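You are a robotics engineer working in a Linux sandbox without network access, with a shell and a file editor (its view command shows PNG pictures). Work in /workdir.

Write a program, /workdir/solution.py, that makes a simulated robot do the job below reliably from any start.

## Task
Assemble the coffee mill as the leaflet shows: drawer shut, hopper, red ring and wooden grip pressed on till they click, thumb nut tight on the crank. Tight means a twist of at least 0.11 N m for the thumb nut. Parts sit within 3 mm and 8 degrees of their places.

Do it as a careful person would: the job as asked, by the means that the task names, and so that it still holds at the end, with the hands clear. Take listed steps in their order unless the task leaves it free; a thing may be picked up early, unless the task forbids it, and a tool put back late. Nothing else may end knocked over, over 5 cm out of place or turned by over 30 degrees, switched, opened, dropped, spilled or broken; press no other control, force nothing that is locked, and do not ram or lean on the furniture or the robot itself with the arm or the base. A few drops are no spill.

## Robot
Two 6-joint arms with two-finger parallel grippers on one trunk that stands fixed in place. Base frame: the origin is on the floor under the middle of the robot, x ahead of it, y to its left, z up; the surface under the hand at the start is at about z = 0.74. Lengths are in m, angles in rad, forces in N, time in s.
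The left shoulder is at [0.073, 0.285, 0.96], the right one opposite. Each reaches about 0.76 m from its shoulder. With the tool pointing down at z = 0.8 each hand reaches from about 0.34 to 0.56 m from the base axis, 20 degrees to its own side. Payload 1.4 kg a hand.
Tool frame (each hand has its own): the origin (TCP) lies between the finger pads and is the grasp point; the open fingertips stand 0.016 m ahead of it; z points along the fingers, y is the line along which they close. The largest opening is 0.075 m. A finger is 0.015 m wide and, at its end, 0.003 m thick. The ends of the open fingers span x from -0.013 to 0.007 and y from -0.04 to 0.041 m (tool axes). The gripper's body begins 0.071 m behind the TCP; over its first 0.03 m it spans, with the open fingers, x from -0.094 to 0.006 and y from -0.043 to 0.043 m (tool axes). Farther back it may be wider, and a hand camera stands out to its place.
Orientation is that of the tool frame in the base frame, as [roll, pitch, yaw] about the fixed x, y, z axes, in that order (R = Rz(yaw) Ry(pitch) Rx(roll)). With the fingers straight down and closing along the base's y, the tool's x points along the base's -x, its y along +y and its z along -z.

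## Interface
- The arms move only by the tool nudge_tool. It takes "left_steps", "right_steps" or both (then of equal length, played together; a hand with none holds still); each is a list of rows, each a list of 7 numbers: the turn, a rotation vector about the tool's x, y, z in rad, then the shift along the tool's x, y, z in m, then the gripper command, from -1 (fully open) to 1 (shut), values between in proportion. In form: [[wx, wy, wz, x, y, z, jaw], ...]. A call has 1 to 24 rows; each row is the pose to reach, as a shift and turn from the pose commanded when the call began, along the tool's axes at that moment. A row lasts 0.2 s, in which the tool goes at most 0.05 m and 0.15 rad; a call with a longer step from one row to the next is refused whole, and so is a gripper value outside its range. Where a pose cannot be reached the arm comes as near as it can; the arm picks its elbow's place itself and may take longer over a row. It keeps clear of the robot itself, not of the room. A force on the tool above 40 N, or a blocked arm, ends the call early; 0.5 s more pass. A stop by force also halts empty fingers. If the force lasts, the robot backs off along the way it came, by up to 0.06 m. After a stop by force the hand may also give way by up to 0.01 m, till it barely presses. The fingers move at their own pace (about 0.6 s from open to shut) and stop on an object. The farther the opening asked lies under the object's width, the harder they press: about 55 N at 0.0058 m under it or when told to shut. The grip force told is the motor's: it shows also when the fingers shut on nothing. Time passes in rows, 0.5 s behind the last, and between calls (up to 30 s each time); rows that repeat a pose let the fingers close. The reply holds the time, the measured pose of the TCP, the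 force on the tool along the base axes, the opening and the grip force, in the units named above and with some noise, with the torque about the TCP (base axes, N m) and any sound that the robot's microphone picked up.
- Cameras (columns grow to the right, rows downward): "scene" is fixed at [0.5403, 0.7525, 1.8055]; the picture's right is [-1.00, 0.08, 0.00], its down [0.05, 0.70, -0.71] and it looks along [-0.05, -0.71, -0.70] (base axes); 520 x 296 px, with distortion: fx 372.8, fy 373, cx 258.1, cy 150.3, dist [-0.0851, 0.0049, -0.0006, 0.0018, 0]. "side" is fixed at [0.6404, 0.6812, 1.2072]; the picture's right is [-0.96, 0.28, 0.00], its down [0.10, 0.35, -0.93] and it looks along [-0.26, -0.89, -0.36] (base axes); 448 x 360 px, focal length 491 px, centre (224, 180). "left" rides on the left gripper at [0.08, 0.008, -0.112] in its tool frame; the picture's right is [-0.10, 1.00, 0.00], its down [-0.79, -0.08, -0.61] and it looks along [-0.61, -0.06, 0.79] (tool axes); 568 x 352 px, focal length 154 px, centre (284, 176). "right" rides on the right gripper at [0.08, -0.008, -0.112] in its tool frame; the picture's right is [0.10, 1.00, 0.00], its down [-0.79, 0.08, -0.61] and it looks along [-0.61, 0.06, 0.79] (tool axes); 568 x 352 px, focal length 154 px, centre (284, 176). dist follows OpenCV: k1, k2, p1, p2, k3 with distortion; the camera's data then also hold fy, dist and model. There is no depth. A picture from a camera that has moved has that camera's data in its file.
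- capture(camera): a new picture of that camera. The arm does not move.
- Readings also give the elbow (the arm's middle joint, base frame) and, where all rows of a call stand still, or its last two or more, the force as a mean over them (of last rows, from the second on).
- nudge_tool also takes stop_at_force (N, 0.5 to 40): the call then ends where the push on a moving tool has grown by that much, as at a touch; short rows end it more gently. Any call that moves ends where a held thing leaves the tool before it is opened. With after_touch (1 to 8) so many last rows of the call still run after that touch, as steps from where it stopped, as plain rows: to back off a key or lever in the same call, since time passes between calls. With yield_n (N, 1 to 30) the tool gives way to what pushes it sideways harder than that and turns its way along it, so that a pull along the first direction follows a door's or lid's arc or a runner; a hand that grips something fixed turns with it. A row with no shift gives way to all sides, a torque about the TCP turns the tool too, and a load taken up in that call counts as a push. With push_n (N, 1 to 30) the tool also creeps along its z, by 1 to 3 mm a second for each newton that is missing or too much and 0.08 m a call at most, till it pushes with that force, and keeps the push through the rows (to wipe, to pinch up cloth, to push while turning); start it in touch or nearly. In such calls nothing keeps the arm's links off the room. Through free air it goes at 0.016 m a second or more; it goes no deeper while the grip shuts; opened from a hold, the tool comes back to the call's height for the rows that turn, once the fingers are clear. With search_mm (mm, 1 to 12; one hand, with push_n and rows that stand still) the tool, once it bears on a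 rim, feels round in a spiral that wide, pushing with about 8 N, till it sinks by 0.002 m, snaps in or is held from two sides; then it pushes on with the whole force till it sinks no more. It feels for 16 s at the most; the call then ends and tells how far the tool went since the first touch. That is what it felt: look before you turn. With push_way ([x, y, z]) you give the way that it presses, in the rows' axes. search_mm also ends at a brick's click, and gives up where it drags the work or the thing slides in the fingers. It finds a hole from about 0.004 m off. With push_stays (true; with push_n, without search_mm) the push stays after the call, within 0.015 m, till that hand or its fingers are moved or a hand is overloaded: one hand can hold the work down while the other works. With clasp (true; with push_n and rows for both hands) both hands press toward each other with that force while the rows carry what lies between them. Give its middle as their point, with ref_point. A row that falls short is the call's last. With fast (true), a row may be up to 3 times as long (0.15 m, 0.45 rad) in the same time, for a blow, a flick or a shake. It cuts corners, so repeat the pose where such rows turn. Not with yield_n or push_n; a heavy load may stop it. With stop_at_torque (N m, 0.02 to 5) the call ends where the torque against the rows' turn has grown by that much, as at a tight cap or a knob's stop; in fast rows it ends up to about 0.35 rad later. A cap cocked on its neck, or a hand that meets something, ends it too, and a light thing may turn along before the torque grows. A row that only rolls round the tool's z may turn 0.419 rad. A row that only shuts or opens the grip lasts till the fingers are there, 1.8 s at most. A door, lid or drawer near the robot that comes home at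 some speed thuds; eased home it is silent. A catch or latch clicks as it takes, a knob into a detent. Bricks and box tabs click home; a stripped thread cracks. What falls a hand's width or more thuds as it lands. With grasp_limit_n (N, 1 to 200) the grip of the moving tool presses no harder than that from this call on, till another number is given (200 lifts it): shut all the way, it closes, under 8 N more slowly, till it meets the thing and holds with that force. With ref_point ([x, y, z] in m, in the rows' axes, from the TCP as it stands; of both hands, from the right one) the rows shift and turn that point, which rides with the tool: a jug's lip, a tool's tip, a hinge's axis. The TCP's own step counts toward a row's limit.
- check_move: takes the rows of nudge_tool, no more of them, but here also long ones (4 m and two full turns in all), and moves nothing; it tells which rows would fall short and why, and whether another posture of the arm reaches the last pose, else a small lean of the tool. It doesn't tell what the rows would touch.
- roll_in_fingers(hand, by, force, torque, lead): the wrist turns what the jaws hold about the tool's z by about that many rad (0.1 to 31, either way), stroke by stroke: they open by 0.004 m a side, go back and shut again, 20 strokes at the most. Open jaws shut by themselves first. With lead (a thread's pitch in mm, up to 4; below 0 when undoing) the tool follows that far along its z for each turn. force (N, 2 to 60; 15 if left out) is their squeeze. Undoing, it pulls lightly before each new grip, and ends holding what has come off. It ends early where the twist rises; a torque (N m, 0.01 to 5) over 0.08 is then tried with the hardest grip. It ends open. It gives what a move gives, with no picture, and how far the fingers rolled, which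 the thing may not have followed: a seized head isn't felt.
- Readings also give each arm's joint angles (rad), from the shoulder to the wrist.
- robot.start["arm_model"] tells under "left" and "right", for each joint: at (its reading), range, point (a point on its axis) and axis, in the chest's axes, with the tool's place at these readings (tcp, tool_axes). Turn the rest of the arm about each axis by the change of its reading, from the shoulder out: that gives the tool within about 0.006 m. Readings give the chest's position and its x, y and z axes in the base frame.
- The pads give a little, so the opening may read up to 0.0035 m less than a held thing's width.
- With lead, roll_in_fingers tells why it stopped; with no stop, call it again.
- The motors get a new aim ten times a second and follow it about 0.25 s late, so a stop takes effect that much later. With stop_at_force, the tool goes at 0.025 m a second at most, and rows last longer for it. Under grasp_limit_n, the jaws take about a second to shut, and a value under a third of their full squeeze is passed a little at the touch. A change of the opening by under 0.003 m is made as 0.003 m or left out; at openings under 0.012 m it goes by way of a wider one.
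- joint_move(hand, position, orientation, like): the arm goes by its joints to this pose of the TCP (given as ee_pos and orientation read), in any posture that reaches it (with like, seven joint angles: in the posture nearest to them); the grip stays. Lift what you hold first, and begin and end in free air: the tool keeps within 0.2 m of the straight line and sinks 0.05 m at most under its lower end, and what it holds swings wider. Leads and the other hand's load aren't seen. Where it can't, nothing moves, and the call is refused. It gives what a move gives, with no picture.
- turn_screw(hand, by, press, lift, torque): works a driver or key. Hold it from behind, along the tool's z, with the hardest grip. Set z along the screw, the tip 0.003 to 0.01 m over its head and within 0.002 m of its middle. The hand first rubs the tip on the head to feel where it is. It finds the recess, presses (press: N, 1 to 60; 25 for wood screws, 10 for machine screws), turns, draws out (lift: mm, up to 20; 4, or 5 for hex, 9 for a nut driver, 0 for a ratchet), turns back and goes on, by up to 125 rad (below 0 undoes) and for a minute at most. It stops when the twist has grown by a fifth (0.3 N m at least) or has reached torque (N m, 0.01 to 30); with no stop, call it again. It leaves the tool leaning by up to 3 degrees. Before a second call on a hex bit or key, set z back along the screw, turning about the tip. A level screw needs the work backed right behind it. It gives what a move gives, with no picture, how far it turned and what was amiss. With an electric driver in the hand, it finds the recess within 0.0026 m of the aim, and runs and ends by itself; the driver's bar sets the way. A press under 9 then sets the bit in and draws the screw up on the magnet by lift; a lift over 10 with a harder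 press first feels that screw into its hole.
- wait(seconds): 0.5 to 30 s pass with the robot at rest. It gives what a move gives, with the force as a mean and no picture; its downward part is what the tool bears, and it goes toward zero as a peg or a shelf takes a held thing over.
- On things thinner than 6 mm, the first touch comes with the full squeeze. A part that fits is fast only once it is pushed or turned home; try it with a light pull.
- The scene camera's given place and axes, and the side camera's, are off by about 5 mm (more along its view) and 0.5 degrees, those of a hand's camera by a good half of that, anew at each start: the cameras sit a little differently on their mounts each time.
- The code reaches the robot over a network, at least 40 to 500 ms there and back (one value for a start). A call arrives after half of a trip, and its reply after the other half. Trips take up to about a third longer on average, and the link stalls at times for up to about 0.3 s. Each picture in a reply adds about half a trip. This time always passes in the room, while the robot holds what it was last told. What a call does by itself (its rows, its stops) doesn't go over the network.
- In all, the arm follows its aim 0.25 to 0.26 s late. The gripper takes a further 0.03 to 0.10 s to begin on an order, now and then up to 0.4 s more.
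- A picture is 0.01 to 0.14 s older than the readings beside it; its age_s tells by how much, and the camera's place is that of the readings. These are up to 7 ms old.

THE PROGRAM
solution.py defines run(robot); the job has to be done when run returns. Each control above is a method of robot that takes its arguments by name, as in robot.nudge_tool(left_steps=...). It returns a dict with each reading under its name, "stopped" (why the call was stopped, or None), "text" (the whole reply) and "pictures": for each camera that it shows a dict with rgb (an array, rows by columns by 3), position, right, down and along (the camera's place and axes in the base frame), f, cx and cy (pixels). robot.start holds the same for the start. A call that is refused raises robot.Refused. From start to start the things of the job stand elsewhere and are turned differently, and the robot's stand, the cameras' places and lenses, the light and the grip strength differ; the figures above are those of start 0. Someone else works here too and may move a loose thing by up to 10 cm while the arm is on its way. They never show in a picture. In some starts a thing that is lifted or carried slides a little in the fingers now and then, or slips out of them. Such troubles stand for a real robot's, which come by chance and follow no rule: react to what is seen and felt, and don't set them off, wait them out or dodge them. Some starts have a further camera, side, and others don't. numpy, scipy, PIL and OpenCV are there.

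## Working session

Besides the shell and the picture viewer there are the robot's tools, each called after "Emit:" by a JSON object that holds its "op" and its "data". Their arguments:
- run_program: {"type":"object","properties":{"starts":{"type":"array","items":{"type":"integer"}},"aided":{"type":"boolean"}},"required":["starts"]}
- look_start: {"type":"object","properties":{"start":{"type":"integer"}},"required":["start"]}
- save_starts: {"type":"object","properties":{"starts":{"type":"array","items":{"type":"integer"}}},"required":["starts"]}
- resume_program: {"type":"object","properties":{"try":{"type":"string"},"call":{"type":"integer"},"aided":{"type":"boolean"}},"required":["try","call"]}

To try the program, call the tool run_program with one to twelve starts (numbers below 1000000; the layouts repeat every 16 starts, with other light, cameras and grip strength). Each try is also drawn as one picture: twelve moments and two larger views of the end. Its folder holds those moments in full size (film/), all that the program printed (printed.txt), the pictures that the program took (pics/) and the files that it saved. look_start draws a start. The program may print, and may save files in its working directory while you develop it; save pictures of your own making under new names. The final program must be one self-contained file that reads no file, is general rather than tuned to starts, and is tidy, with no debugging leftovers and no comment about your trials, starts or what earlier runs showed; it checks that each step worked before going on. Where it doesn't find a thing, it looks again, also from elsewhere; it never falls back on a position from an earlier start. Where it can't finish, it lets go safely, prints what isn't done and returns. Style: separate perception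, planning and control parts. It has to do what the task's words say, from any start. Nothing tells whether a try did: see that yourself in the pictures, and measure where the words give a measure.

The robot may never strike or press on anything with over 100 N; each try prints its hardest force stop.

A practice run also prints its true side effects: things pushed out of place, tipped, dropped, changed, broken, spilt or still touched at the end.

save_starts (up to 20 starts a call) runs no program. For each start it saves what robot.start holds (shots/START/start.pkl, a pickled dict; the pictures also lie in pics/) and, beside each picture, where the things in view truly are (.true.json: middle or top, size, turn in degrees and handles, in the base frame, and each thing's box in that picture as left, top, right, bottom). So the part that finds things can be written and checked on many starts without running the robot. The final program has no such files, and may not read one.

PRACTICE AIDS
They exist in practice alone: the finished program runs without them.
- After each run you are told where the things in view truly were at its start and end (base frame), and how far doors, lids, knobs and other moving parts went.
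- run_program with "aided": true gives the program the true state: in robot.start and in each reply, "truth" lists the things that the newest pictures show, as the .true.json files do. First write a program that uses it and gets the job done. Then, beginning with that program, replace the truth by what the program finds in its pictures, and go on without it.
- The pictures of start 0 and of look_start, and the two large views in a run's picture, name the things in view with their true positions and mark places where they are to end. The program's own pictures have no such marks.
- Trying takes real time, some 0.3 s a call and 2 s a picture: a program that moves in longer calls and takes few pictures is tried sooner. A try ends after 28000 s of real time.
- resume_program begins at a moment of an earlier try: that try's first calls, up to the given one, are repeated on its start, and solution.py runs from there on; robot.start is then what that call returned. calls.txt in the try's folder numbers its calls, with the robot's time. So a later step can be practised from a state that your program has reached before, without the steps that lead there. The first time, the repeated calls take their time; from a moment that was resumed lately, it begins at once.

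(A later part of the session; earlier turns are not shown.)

View /workdir/v/c.png

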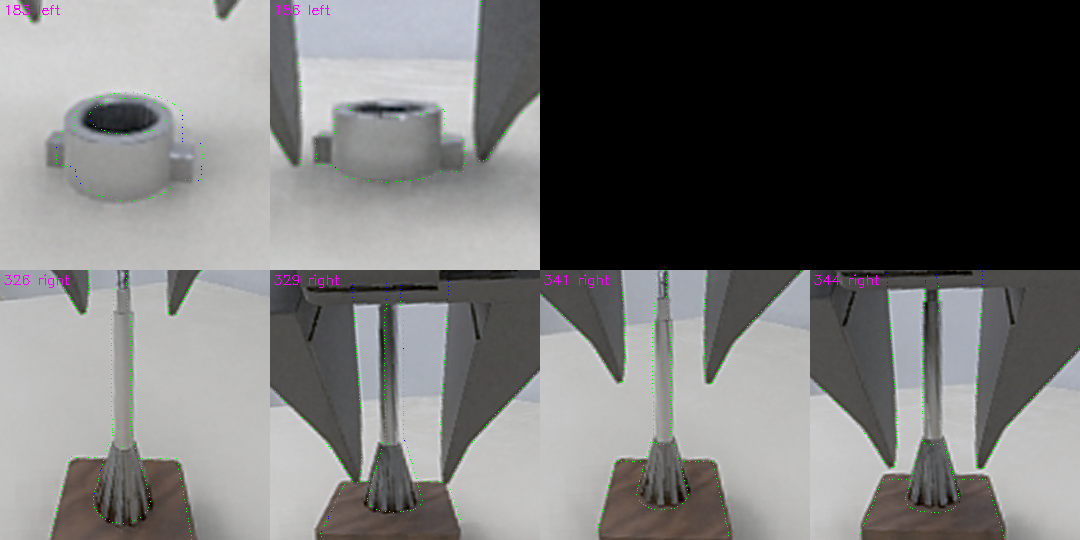

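```bash
cd /workdir && ls && wc -l src/*
```

```text
armfit.py
ba.py
ba2.py
build.sh
dry.py
dry2.py
dryall.sh
exp
fingerfit.py
lg.py
lg2.py
lib.py
log.pkl
mk.sh
mkres.py
modelfit.py
mont.py
o.sh
old
out.txt
par.json
pics
runs
shape.json
shapes.tpl
shots
solution.py
src
src_v1
start0
sub.py
t1.py
t2.py
t3.py
t4.py
t5.py
t6.py
t7.py
top.py
tp.py
tr.py
v
   375 src/a_geometry.py
    93 src/b_shapes.py
   465 src/c_tracking.py
   256 src/d_finding.py
   310 src/e_planning.py
   117 src/f_control.py
   237 src/g_handling.py
   353 src/h_assembly.py
  2206 total
```

```bash
cd /workdir && cat src/a_geometry.py src/b_shapes.py
```

```text
"""Assembles the coffee mill in the leaflet's order.

Drawer, ring burr, burr shaft, hopper, red ring, crank, thumb nut, wooden grip.

Geometry    poses, the arms' kinematics, solids and the shapes of the parts
Perception  finds the parts by colour, follows them by their outlines, calibrates the arms
Planning    grasps, places, viewpoints and paths that are in reach and touch nothing
Control     moves the soft arms exactly and presses with a known force
Assembly    the steps of the job, each with its check
"""
import contextlib
import functools
import itertools
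from collections import namedtuple

import cv2
import numpy as np
from scipy.sparse.csgraph import dijkstra
from scipy.spatial import ConvexHull
from scipy.spatial.transform import Rotation

# ======================================================================================
# Geometry: poses
# ======================================================================================

MM, DEG = 0.001, np.pi / 180
UP = np.array([0.0, 0.0, 1.0])
TABLE_Z = 0.74


def rot_axis(axis, angle):
    angle = np.asarray(angle, float)
    i, j = (axis + 1) % 3, (axis + 2) % 3
    R = np.zeros(angle.shape + (3, 3))
    R[..., axis, axis] = 1
    R[..., i, i] = R[..., j, j] = np.cos(angle)
    R[..., j, i] = np.sin(angle)
    R[..., i, j] = -R[..., j, i]
    return R


def rot_x(angle):
    return rot_axis(0, angle)


def rot_y(angle):
    return rot_axis(1, angle)


def rot_z(angle):
    return rot_axis(2, angle)


def rot_exp(w):
    return cv2.Rodrigues(np.array(w, float))[0]


def rot_log(R):
    return Rotation.from_matrix(R).as_rotvec()


def pose(R=None, p=(0, 0, 0)):
    """One 4 x 4 pose, or a stack of them."""
    R, p = np.eye(3) if R is None else R, np.asarray(p, float)
    T = np.zeros(np.broadcast_shapes(R.shape[:-2], p.shape[:-1]) + (4, 4))
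    T[..., :3, :3], T[..., :3, 3], T[..., 3, 3] = R, p, 1
    return T


def shift(p):
    return pose(None, p)


def inv(T):
    R = np.swapaxes(T[..., :3, :3], -1, -2)
    return pose(R, -(R @ T[..., :3, 3:])[..., 0])


def apply(T, points):
    """Points moved by a pose; a stack of poses gives a stack of point sets."""
    if T.ndim == 2:
        return np.asarray(points) @ T[:3, :3].T + T[:3, 3]
    return points @ np.swapaxes(T[..., :3, :3], -1, -2) + T[..., None, :3, 3]


def twisted(T, step):
    """The pose shifted by step[:3] and turned about its own origin by step[3:]."""
    return pose(rot_exp(step[3:]) @ T[:3, :3], T[:3, 3] + step[:3])


def difference(T, start):
    """The step with which `twisted` brings `start` to `T`."""
    return np.r_[T[:3, 3] - start[:3, 3], rot_log(T[:3, :3] @ start[:3, :3].T)]


def norm(v):
    return np.sqrt((np.asarray(v) ** 2).sum(-1))


def unit(v):
    return v / (norm(v)[..., None] + 1e-12)


def wrap(angle, period=2 * np.pi):
    return (angle + period / 2) % period - period / 2


def yaw_of(T):
    return np.arctan2(T[..., 1, 0], T[..., 0, 0])


def lean_of(T):
    return np.arccos(np.clip(T[..., 2, 2], -1, 1))


def grid(*axes):
    """All combinations of the values, one flat array for each axis."""
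    return [a.ravel() for a in np.meshgrid(*axes, indexing="ij")]


def batches(items, size):
    return np.array_split(items, -(-len(items) // size)) if len(items) else []


# ======================================================================================
# Geometry: the arms
# ======================================================================================

HANDS = ("left", "right")
OTHER = {"left": "right", "right": "left"}
SIDE = {"left": -1.0, "right": 1.0}
ARM_BASE = {"left": np.array([0.06, 0.3, 0.96]), "right": np.array([0.06, -0.3, 0.96])}
SHOULDER, UPPER_ARM, FOREARM, WRIST = 0.02, 0.264, 0.25224, 0.074
FOREARM_BEND = 0.24017
WRIST_TO_TCP = np.array([0.044, 0.0, 0.1663])
TOOL_AT_ZERO = np.array([[0.0, 0, 1], [0, 1, 0], [-1, 0, 0]])
JOINT_LOW = np.array([-1.9, -0.9, FOREARM_BEND + 0.06, -1.536, 0.2, -2.059])
JOINT_HIGH = np.array([1.9, 2.059, 2.8, 1.536, 2.94, 2.059])
FULL_OPENING = 0.075


def chain(hand, q):
    """Shoulder, elbow and wrist places, and the tool pose, for one or many joint vectors."""
    s, q = SIDE[hand], np.moveaxis(q, -1, 0)
    turn, slope = rot_z(s * q[0]), q[1] + q[2] - np.pi / 2
    shoulder = ARM_BASE[hand] + SHOULDER * turn[..., 0]
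    elbow = shoulder + UPPER_ARM * (turn @ rot_y(q[1]))[..., 2]
    wrist = pose(turn @ rot_y(slope + q[3]), elbow + FOREARM * (turn @ rot_y(slope - FOREARM_BEND))[..., 0])
    R = rot_z(-s * (q[4] - np.pi / 2)) @ rot_x(s * q[5]) @ TOOL_AT_ZERO
    return shoulder, elbow, wrist, wrist @ pose(R, R @ WRIST_TO_TCP + [WRIST, 0, 0])


def forward(hand, q):
    return chain(hand, q)[3]


def inverse(hand, T):
    """Joint angles for one or many tool poses; a pose too far away gives a straight elbow."""
    s = SIDE[hand]
    w = T[..., :3, 3] - T[..., :3, :3] @ WRIST_TO_TCP - ARM_BASE[hand]
    turn = np.arctan2(w[..., 1], w[..., 0])
    M = rot_z(-turn) @ T[..., :3, :3] @ TOOL_AT_ZERO.T
    pitch = np.arctan2(-M[..., 2, 0], M[..., 0, 0])
    swing = np.arcsin(np.clip(M[..., 1, 0], -1, 1))
    roll = np.arctan2(-M[..., 1, 2], M[..., 1, 1])
    r, z = norm(w[..., :2]) - SHOULDER - WRIST * np.cos(pitch), w[..., 2] + WRIST * np.sin(pitch)
    bend = np.arccos(np.clip((r * r + z * z - UPPER_ARM ** 2 - FOREARM ** 2) / (2 * UPPER_ARM * FOREARM), -1, 1))
    lift = np.arctan2(r, z) - np.arctan2(FOREARM * np.sin(bend), UPPER_ARM + FOREARM * np.cos(bend))
    elbow = bend + FOREARM_BEND
    return np.stack([s * turn, lift, elbow, pitch - lift - elbow + np.pi / 2, np.pi / 2 - s * swing, s * roll], -1)


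def joint_room(q):
    """How far the joints are from the nearest end of their ranges."""
    return np.minimum(q - JOINT_LOW, JOINT_HIGH - q).min(-1)


def jacobian(hand, q):
    T = forward(hand, q + 1e-6 * np.eye(7, 6, -1))
    return np.c_[T[1:, :3, 3] - T[0, :3, 3], rot_log(T[1:, :3, :3] @ T[0, :3, :3].T)].T * 1e6


def tool_axes(heading, tilt):
    """Fingers that lean from straight down toward `heading` and close level."""
    return rot_z(heading) @ rot_y(np.pi / 2 - np.asarray(tilt)) @ TOOL_AT_ZERO


def bearing(hand, point):
    to = np.asarray(point)[..., :2] - ARM_BASE[hand][:2]
    return np.arctan2(to[..., 1], to[..., 0])


# ======================================================================================
# Geometry: solids (given in mm)
# ======================================================================================

TABLE, WALNUT, CHERRY, BEECH, IRON, STEEL, BRASS, RED, FINGER, ROBOT, LID = range(11)
EDGE_STEP, FEELER_STEP = 1.5 * MM, 9 * MM


def spaced(length, step=EDGE_STEP):
    count = max(1, int(round(length / step)))
    return (np.arange(count) + 0.5) / count


def bounding_ball(points):
    middle = (points.min(0) + points.max(0)) / 2
    return middle, norm(points - middle).max() + MM


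class Hull:
    """The convex solid round some corners; `bevel` is the radius of its rounded edges."""

    def __init__(self, corners, material, bevel=0.0):
        self.material, self.bevel, self.round = material, bevel * MM, False
        self.corners = v = np.asarray(corners, float) * MM
        hull = ConvexHull(v)
        faces = hull.equations
        self.planes = faces[np.unique(faces.round(6) + 0.0, axis=0, return_index=True)[1]]
        rows, self.feelers = [], list(v)
        for f, near in enumerate(hull.neighbors):
            for g in near[(near > f) & (faces[near, :3] @ faces[f, :3] < 0.99999)]:
                a, b = v[np.intersect1d(hull.simplices[f], hull.simplices[g])]
                rows += [(a + (b - a) * s, unit(b - a), faces[f, :3], faces[g, :3]) for s in spaced(norm(b - a))]
                self.feelers += [a + (b - a) * s for s in spaced(norm(b - a), FEELER_STEP)]
        self.ridges = np.array(rows).transpose(1, 0, 2)

    def edges(self, eye):
        """Points of the edges that face the eye, their tangents, and their shift by the bevel."""
        p, t, n1, n2 = self.ridges
        a, b = ((eye - p) * n1).sum(1) > 0, ((eye - p) * n2).sum(1) > 0
        out = unit(np.cross(t, eye - p))
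        reach = (out * (n1 + n2)).sum(1)
        inset = -self.bevel * out * ((reach - np.sign(reach)) * (a != b))[:, None]
        return p[a | b], t[a | b], inset[a | b]

    def cast(self, eye, rays):
        slope = self.planes[:, :3] @ rays.T
        slope[slope == 0] = 1e-12
        t = -(self.planes[:, :3] @ eye + self.planes[:, 3])[:, None] / slope
        near, far = np.where(slope < 0, t, -np.inf).max(0), np.where(slope > 0, t, np.inf).min(0)
        return np.where((near < far) & (near > 0), near, np.inf)

    def distance(self, points):
        return (self.planes[:, :3] @ points.T + self.planes[:, 3:]).max(0)


class Lathe:
    """A turned solid: a counter-clockwise profile of (radius, height), with a slot along x if asked."""

    def __init__(self, profile, material, at=(0, 0, 0), axes=None, slot=0.0):
        self.material, self.slot, self.round = material, slot * MM / 2, axes is None
        self.place = pose(axes, np.array(at) * MM)
        a = np.asarray(profile, float) * MM
        b = np.roll(a, -1, 0)
        rings = [(r * np.cos(w), r * np.sin(w), z, -np.sin(w), np.cos(w), 0)
                 for r, z in a[a[:, 0] > 0] for w in 2 * np.pi * spaced(2 * np.pi * r)]
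        self.rings = np.array(rings)
        self.flanks = np.array([[*(p + (q - p) * s), *unit(q - p)]
                                for p, q in zip(a, b) if q[1] > p[1] for s in spaced(1.5 * norm(q - p))])
        bands = np.c_[a, b][(a[:, 0] > 0) | (b[:, 0] > 0)]
        level = bands[:, 1] == bands[:, 3]
        self.bands, self.discs, self.cones = (some.T[..., None] for some in (bands, bands[level], bands[~level]))
        self.corners = apply(self.place, [(r * np.cos(w), r * np.sin(w), z)
                                          for r, z in a for w in np.arange(12 if r else 1) * np.pi / 6])
        levels = [*a, *(p + (q - p) * s for p, q in zip(a, b) if q[1] - p[1] > 2 * FEELER_STEP
                        for s in spaced(q[1] - p[1], 2 * FEELER_STEP))]
        self.feelers = apply(self.place, [(r * np.cos(w), r * np.sin(w), z) for r, z in levels
                                          for w in 2 * np.pi * spaced(2 * np.pi * r + FEELER_STEP, FEELER_STEP)])

    def edges(self, eye):
        e = (eye - self.place[:3, 3]) @ self.place[:3, :3]
        r, z, dr, dz = np.tile(self.flanks, (2, 1)).T
        cosine = (r + (e[2] - z) * dr / dz) / (norm(e[:2]) + 1e-9)
        angle = np.arctan2(e[1], e[0]) + np.repeat([1, -1], len(self.flanks)) * np.arccos(np.clip(cosine, -1, 1))
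        c, s = np.cos(angle), np.sin(angle)
        rows = np.vstack([self.rings, np.c_[r * c, r * s, z, dr * c, dr * s, dz][np.abs(cosine) < 1]])
        rows = rows[np.abs(rows[:, 1]) >= self.slot]
        return apply(self.place, rows[:, :3]), rows[:, 3:] @ self.place[:3, :3].T, np.zeros((len(rows), 3))

    def cast(self, eye, rays):
        e, d = (eye - self.place[:3, 3]) @ self.place[:3, :3], rays @ self.place[:3, :3]
        flat, cross, off = d[:, 0] ** 2 + d[:, 1] ** 2, d[:, :2] @ e[:2], e[:2] @ e[:2]
        with np.errstate(divide="ignore", invalid="ignore"):
            r0, z0, r1, _ = self.discs
            t = (z0 - e[2]) / d[:, 2]
            square = off + t * (2 * cross + t * flat)
            hits = [np.where((square - r0 ** 2) * (square - r1 ** 2) <= 0, t, -1)]
            r0, z0, r1, z1 = self.cones
            taper = (r1 - r0) / (z1 - z0)
            at_eye, rate = r0 + taper * (e[2] - z0), taper * d[:, 2]
            a, b = flat - rate ** 2, cross - at_eye * rate
            root = np.sqrt(b * b - a * (off - at_eye ** 2))
            for t in ((-b - root) / a, (-b + root) / a):
                z = e[2] + t * d[:, 2]
                hits.append(np.where((z - z0) * (z - z1) <= 0, t, -1))
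        t = np.vstack(hits)
        return np.where((t > 0) & (np.abs(e[1] + t * d[:, 1]) >= self.slot), t, np.inf).min(0)

    def distance(self, points):
        p = (points - self.place[:3, 3]) @ self.place[:3, :3]
        r0, z0, r1, z1 = self.bands
        r, z, dr, dz = norm(p[:, :2]) - r0, p[:, 2] - z0, r1 - r0, z1 - z0
        s = np.clip((r * dr + z * dz) / (dr * dr + dz * dz), 0, 1)
        crossings = (((z > 0) != (z > dz)) & ((z * dr - r * dz) * dz > 0)).sum(0)
        return np.hypot(r - s * dr, z - s * dz).min(0) * (1 - 2 * (crossings % 2))


def block(x, y, z, material, bevel=0.0):
    """A cuboid between the given ends; a single number stands for plus and minus that."""
    ends = [e if isinstance(e, tuple) else (-e, e) for e in (x, y, z)]
    return Hull(list(itertools.product(*ends)), material, bevel)


def drum(radius, z, material, at=(0, 0, 0), axes=None):
    return Lathe([(0, z[0]), (radius, z[0]), (radius, z[1]), (0, z[1])], material, at, axes)


class Shape:
    """A rigid thing made of solids."""

    def __init__(self, *solids):
        self.solids = solids
        self.balls = [bounding_ball(s.corners) for s in solids]
        self.corners = np.vstack([s.corners for s in solids])
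        self.middle, self.radius = bounding_ball(self.corners)
        self.half, self.height = np.ptp(self.corners, axis=0) / 2, self.corners[:, 2].max()
        self.feelers = np.vstack([s.feelers for s in solids])

    def gap_to(self, points, limit):
        """The least distance of each of the stacked point sets, up to `limit`."""
        gap = np.full(points.shape[:-1], limit)
        near = (np.abs(points - self.middle) < self.half + limit).all(-1)
        if near.any():
            gap[near] = np.min([s.distance(points[near]) for s in self.solids], axis=0, initial=limit)
        return gap.min(-1)


def gaps(moving, fixed, limit):
    """For each of the stacked poses of the moving shapes: the least distance to a fixed one, up to `limit`."""
    least = np.full(len(moving[0][1]), limit)
    for a, poses in moving:
        middles = apply(poses, a.middle[None])
        for b, T, *_ in fixed:
            near = np.flatnonzero((norm(middles[:, 0] - apply(T, b.middle)) < a.radius + b.radius + limit) & (least > 0))
            if len(near):
                near = near[b.gap_to(apply(inv(T), middles[near]), a.radius + limit) < a.radius + limit]
            for some in batches(near, 100):
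                a_in_b = inv(T) @ poses[some]
                least[some] = np.min([least[some], b.gap_to(apply(a_in_b, a.feelers), limit),
                                      a.gap_to(apply(inv(a_in_b), b.feelers), limit)], axis=0)
    return least


def cast(bodies, eye, rays):
    """For unit rays from the eye: distance, material and list index of the nearest body."""
    depth = np.full(len(rays), np.inf)
    material, owner = np.full(len(rays), TABLE), np.full(len(rays), -1)
    for k, (shape, T, *_) in enumerate(bodies):
        to = apply(T, shape.middle) - eye
        near = np.flatnonzero(to @ to - np.maximum(rays @ to, 0) ** 2 < shape.radius ** 2)
        if not len(near):
            continue
        e, d = (eye - T[:3, 3]) @ T[:3, :3], rays[near] @ T[:3, :3]
        for solid, (middle, radius) in zip(shape.solids, shape.balls):
            to = middle - e
            some = np.flatnonzero(to @ to - (d @ to) ** 2 < radius ** 2)
            if len(some):
                t = solid.cast(e, d[some])
                hit = t < depth[near[some]]
                index = near[some[hit]]
                depth[index], material[index], owner[index] = t[hit], solid.material, k
    return depth, material, owner


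# ======================================================================================
# Geometry: the things and the hands (origin in the middle of the foot, z up)
# ======================================================================================

CRANK_LENGTH = 70.1
SHAPES = {
    "box": Shape(
        block(63.7, 63.7, (0.5, 9.8), WALNUT, 2.3),
        block((-54, -33.2), 54, (9.8, 72), CHERRY, 0.5),
        block((33.2, 54), 54, (9.8, 72), CHERRY, 0.5),
        block(33.2, 54, (50.3, 72), CHERRY),
        block(33.2, (45, 54), (9.8, 50.3), CHERRY),
        block(58, 58, (72, 84.4), LID, 2.3),
        Lathe([(19.9, 84.4), (27.4, 84.4), (27.4, 95.9), (19.9, 95.9)], IRON, slot=11)),
    "drawer": Shape(
        block((-31.7, -28.3), (-32.8, 59.2), (0, 39.6), BEECH, 0.5),
        block((28.3, 31.7), (-32.8, 59.2), (0, 39.6), BEECH, 0.5),
        block(28.3, (55.5, 59.2), (0, 39.6), BEECH, 0.5),
        block(28.3, (-32.8, -29.4), (0, 39.6), BEECH, 0.5),
        block(28.3, (-29.4, 55.5), (0, 4.5), BEECH),
        block(38.3, (-41, -32.8), (0.3, 45.4), WALNUT, 1),
        Lathe([(0, -59.8), (7.3, -59.8), (8.6, -57.5), (8.6, -52.4), (3.7, -48.9), (3.7, -41), (0, -41)],
              BRASS, (0, 0, 24.9), rot_x(-np.pi / 2))),
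    "burr": Shape(
        Lathe([(13.6, 0.5), (18.8, 0.5), (18.8, 19.9), (13.6, 19.9)], STEEL),
        Lathe([(12.5, 0.5), (13.6, 0.5), (13.6, 19.9)], IRON),
        block((-25.6, -18), 3.9, (0.5, 9.6), STEEL),
        block((18, 25.6), 3.9, (0.5, 9.6), STEEL)),
    "shaft": Shape(
        drum(3.9, (0, 19.2), STEEL),
        Lathe([(0, 19.2), (12.2, 19.2), (4.9, 46.1), (0, 46.1)], IRON),
        drum(3.9, (46.1, 99.8), STEEL),
        block(2.6, 2.6, (99.8, 110.5), STEEL),
        Lathe([(0, 110.5), (2.2, 110.5), (2.2, 121.5), (1.5, 123.4), (0, 123.4)], STEEL)),
    "stand": Shape(block(27.3, 27.3, (0.5, 24.1), WALNUT, 2.3)),
    "hopper": Shape(
        Lathe([(0, 0.5), (30.7, 0.5), (29.6, 20.6), (45.8, 51.5), (42.6, 52.6), (14, 24), (0, 24)], BRASS),
        block(44.5, 4.6, (51.8, 56.2), IRON),
        drum(8.8, (48, 61.1), IRON)),
    "ring": Shape(Lathe([(4.3, 0.3), (14.9, 0.3), (14.9, 13), (4.3, 13)], RED)),
    "crank": Shape(
        drum(9, (0.3, 10), IRON),
        drum(7.8, (0.3, 10), IRON, (CRANK_LENGTH, 0, 0)),
        block((0, CRANK_LENGTH), 5.6, (3.7, 8.6), IRON),
        drum(2.9, (10, 23.5), STEEL, (CRANK_LENGTH, 0, 0))),
    "nut": Shape(Lathe([(0, 0.3), (11.8, 0.3), (11.8, 11.6), (9.9, 16.5), (5, 18.6), (0, 19)], BRASS)),
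    "grip": Shape(Lathe([(0, 0.3), (10.8, 0.3), (10.8, 15.7), (14.8, 24), (13.9, 31), (6, 36.3), (0, 36)], CHERRY)),
}
WEIGHT = {"box": 8.6, "drawer": 0.6, "burr": 0.8, "shaft": 0.7, "hopper": 1.5, "ring": 0.1, "crank": 0.5, "nut": 0.4,
          "grip": 0.1}
TOPPLED = {"shaft": 95.6 * DEG, "grip": 80.5 * DEG, "ring": 90 * DEG, "nut": 90 * DEG}
SHAFT_IN_STAND = shift([0, 0, 5 * MM])


def resting(name, lean=0.0):
    """The pose in which a thing rests on a plane, with its middle over the origin."""
    shape, R = SHAPES[name], rot_y(lean)
    return pose(R, -np.r_[(R @ shape.middle)[:2], (shape.corners @ R[2]).min() if lean else 0])


# The leaflet leans back from its lower edge. Its pictures: to the right and up from the middle of that edge.
LEAFLET_SLOPE = rot_x(62 * DEG)
LEAFLET = Shape(Hull([(x, y, z) for x in (-215, 215) for y, z in ((-5, 0), (140, 272), (195, 0))], TABLE))
LEAFLET_PICTURES = [[(-153, 220), (-52, 219), (49, 206), (149, 209)], [(-150, 122), (-50, 111), (51, 120), (157, 104)],
                    [(-176, 25), (-23, 38), (124, 49)]]

# Cross-sections of a finger: z, then x of its front and back, then y of its inside and outside.
FINGER_SECTIONS = [(16, 5.5, -3, 0.4, 3.1), (0, 5.9, -13.7, -0.4, 5.3), (-20, 7.4, -31.3, 0.8, 9.6),
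                   (-42, 6.7, -48.8, 1.7, 19.8), (-58, 8.3, -76, 2.3, 24.3)]


def finger_shape(side):
    rims = [[(x, side * y, z) for x in (front, back) for y in ys] for z, front, back, *ys in FINGER_SECTIONS]
    return Shape(*[Hull(a + b, FINGER) for a, b in zip(rims, rims[1:])],
                 block((-93, 7), (side * 3, side * 24), (-70, -57), ROBOT))


FINGERS = {side: finger_shape(side) for side in (-1, 1)}
PALM = Shape(block((-96, 2), 46, (-94, -66), ROBOT), drum(33, (-200, -94), ROBOT, (-44, 0, 0)),
             block((-92, -70), 20, (-115, -94), ROBOT))
HAND_CAMERA = Shape(block((-15, 85), 14, (-134, -122), ROBOT), block((80, 109), 22, (-143, -114), ROBOT))
WRIST_MOTORS = Shape(block((-35, 108), 40, (-35, 90), ROBOT))
LIMB = Shape(drum(45, (-40, 295), ROBOT))
TRUNK = Shape(block((-100, 150), 430, (810, 900), ROBOT), drum(35, (900, 1500), ROBOT),
              drum(55, (900, 1010), ROBOT, (60, 300, 0)), drum(55, (900, 1010), ROBOT, (60, -300, 0)))


def hand_shapes(tool, opening):
    """Both fingers, the palm and the camera, for one or many tool poses."""
    half = np.multiply.outer(opening, [0, 0.5, 0])
    return [(shape, tool @ shift(side * half)) for side, shape in FINGERS.items()] + [(PALM, tool), (HAND_CAMERA, tool)]
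```

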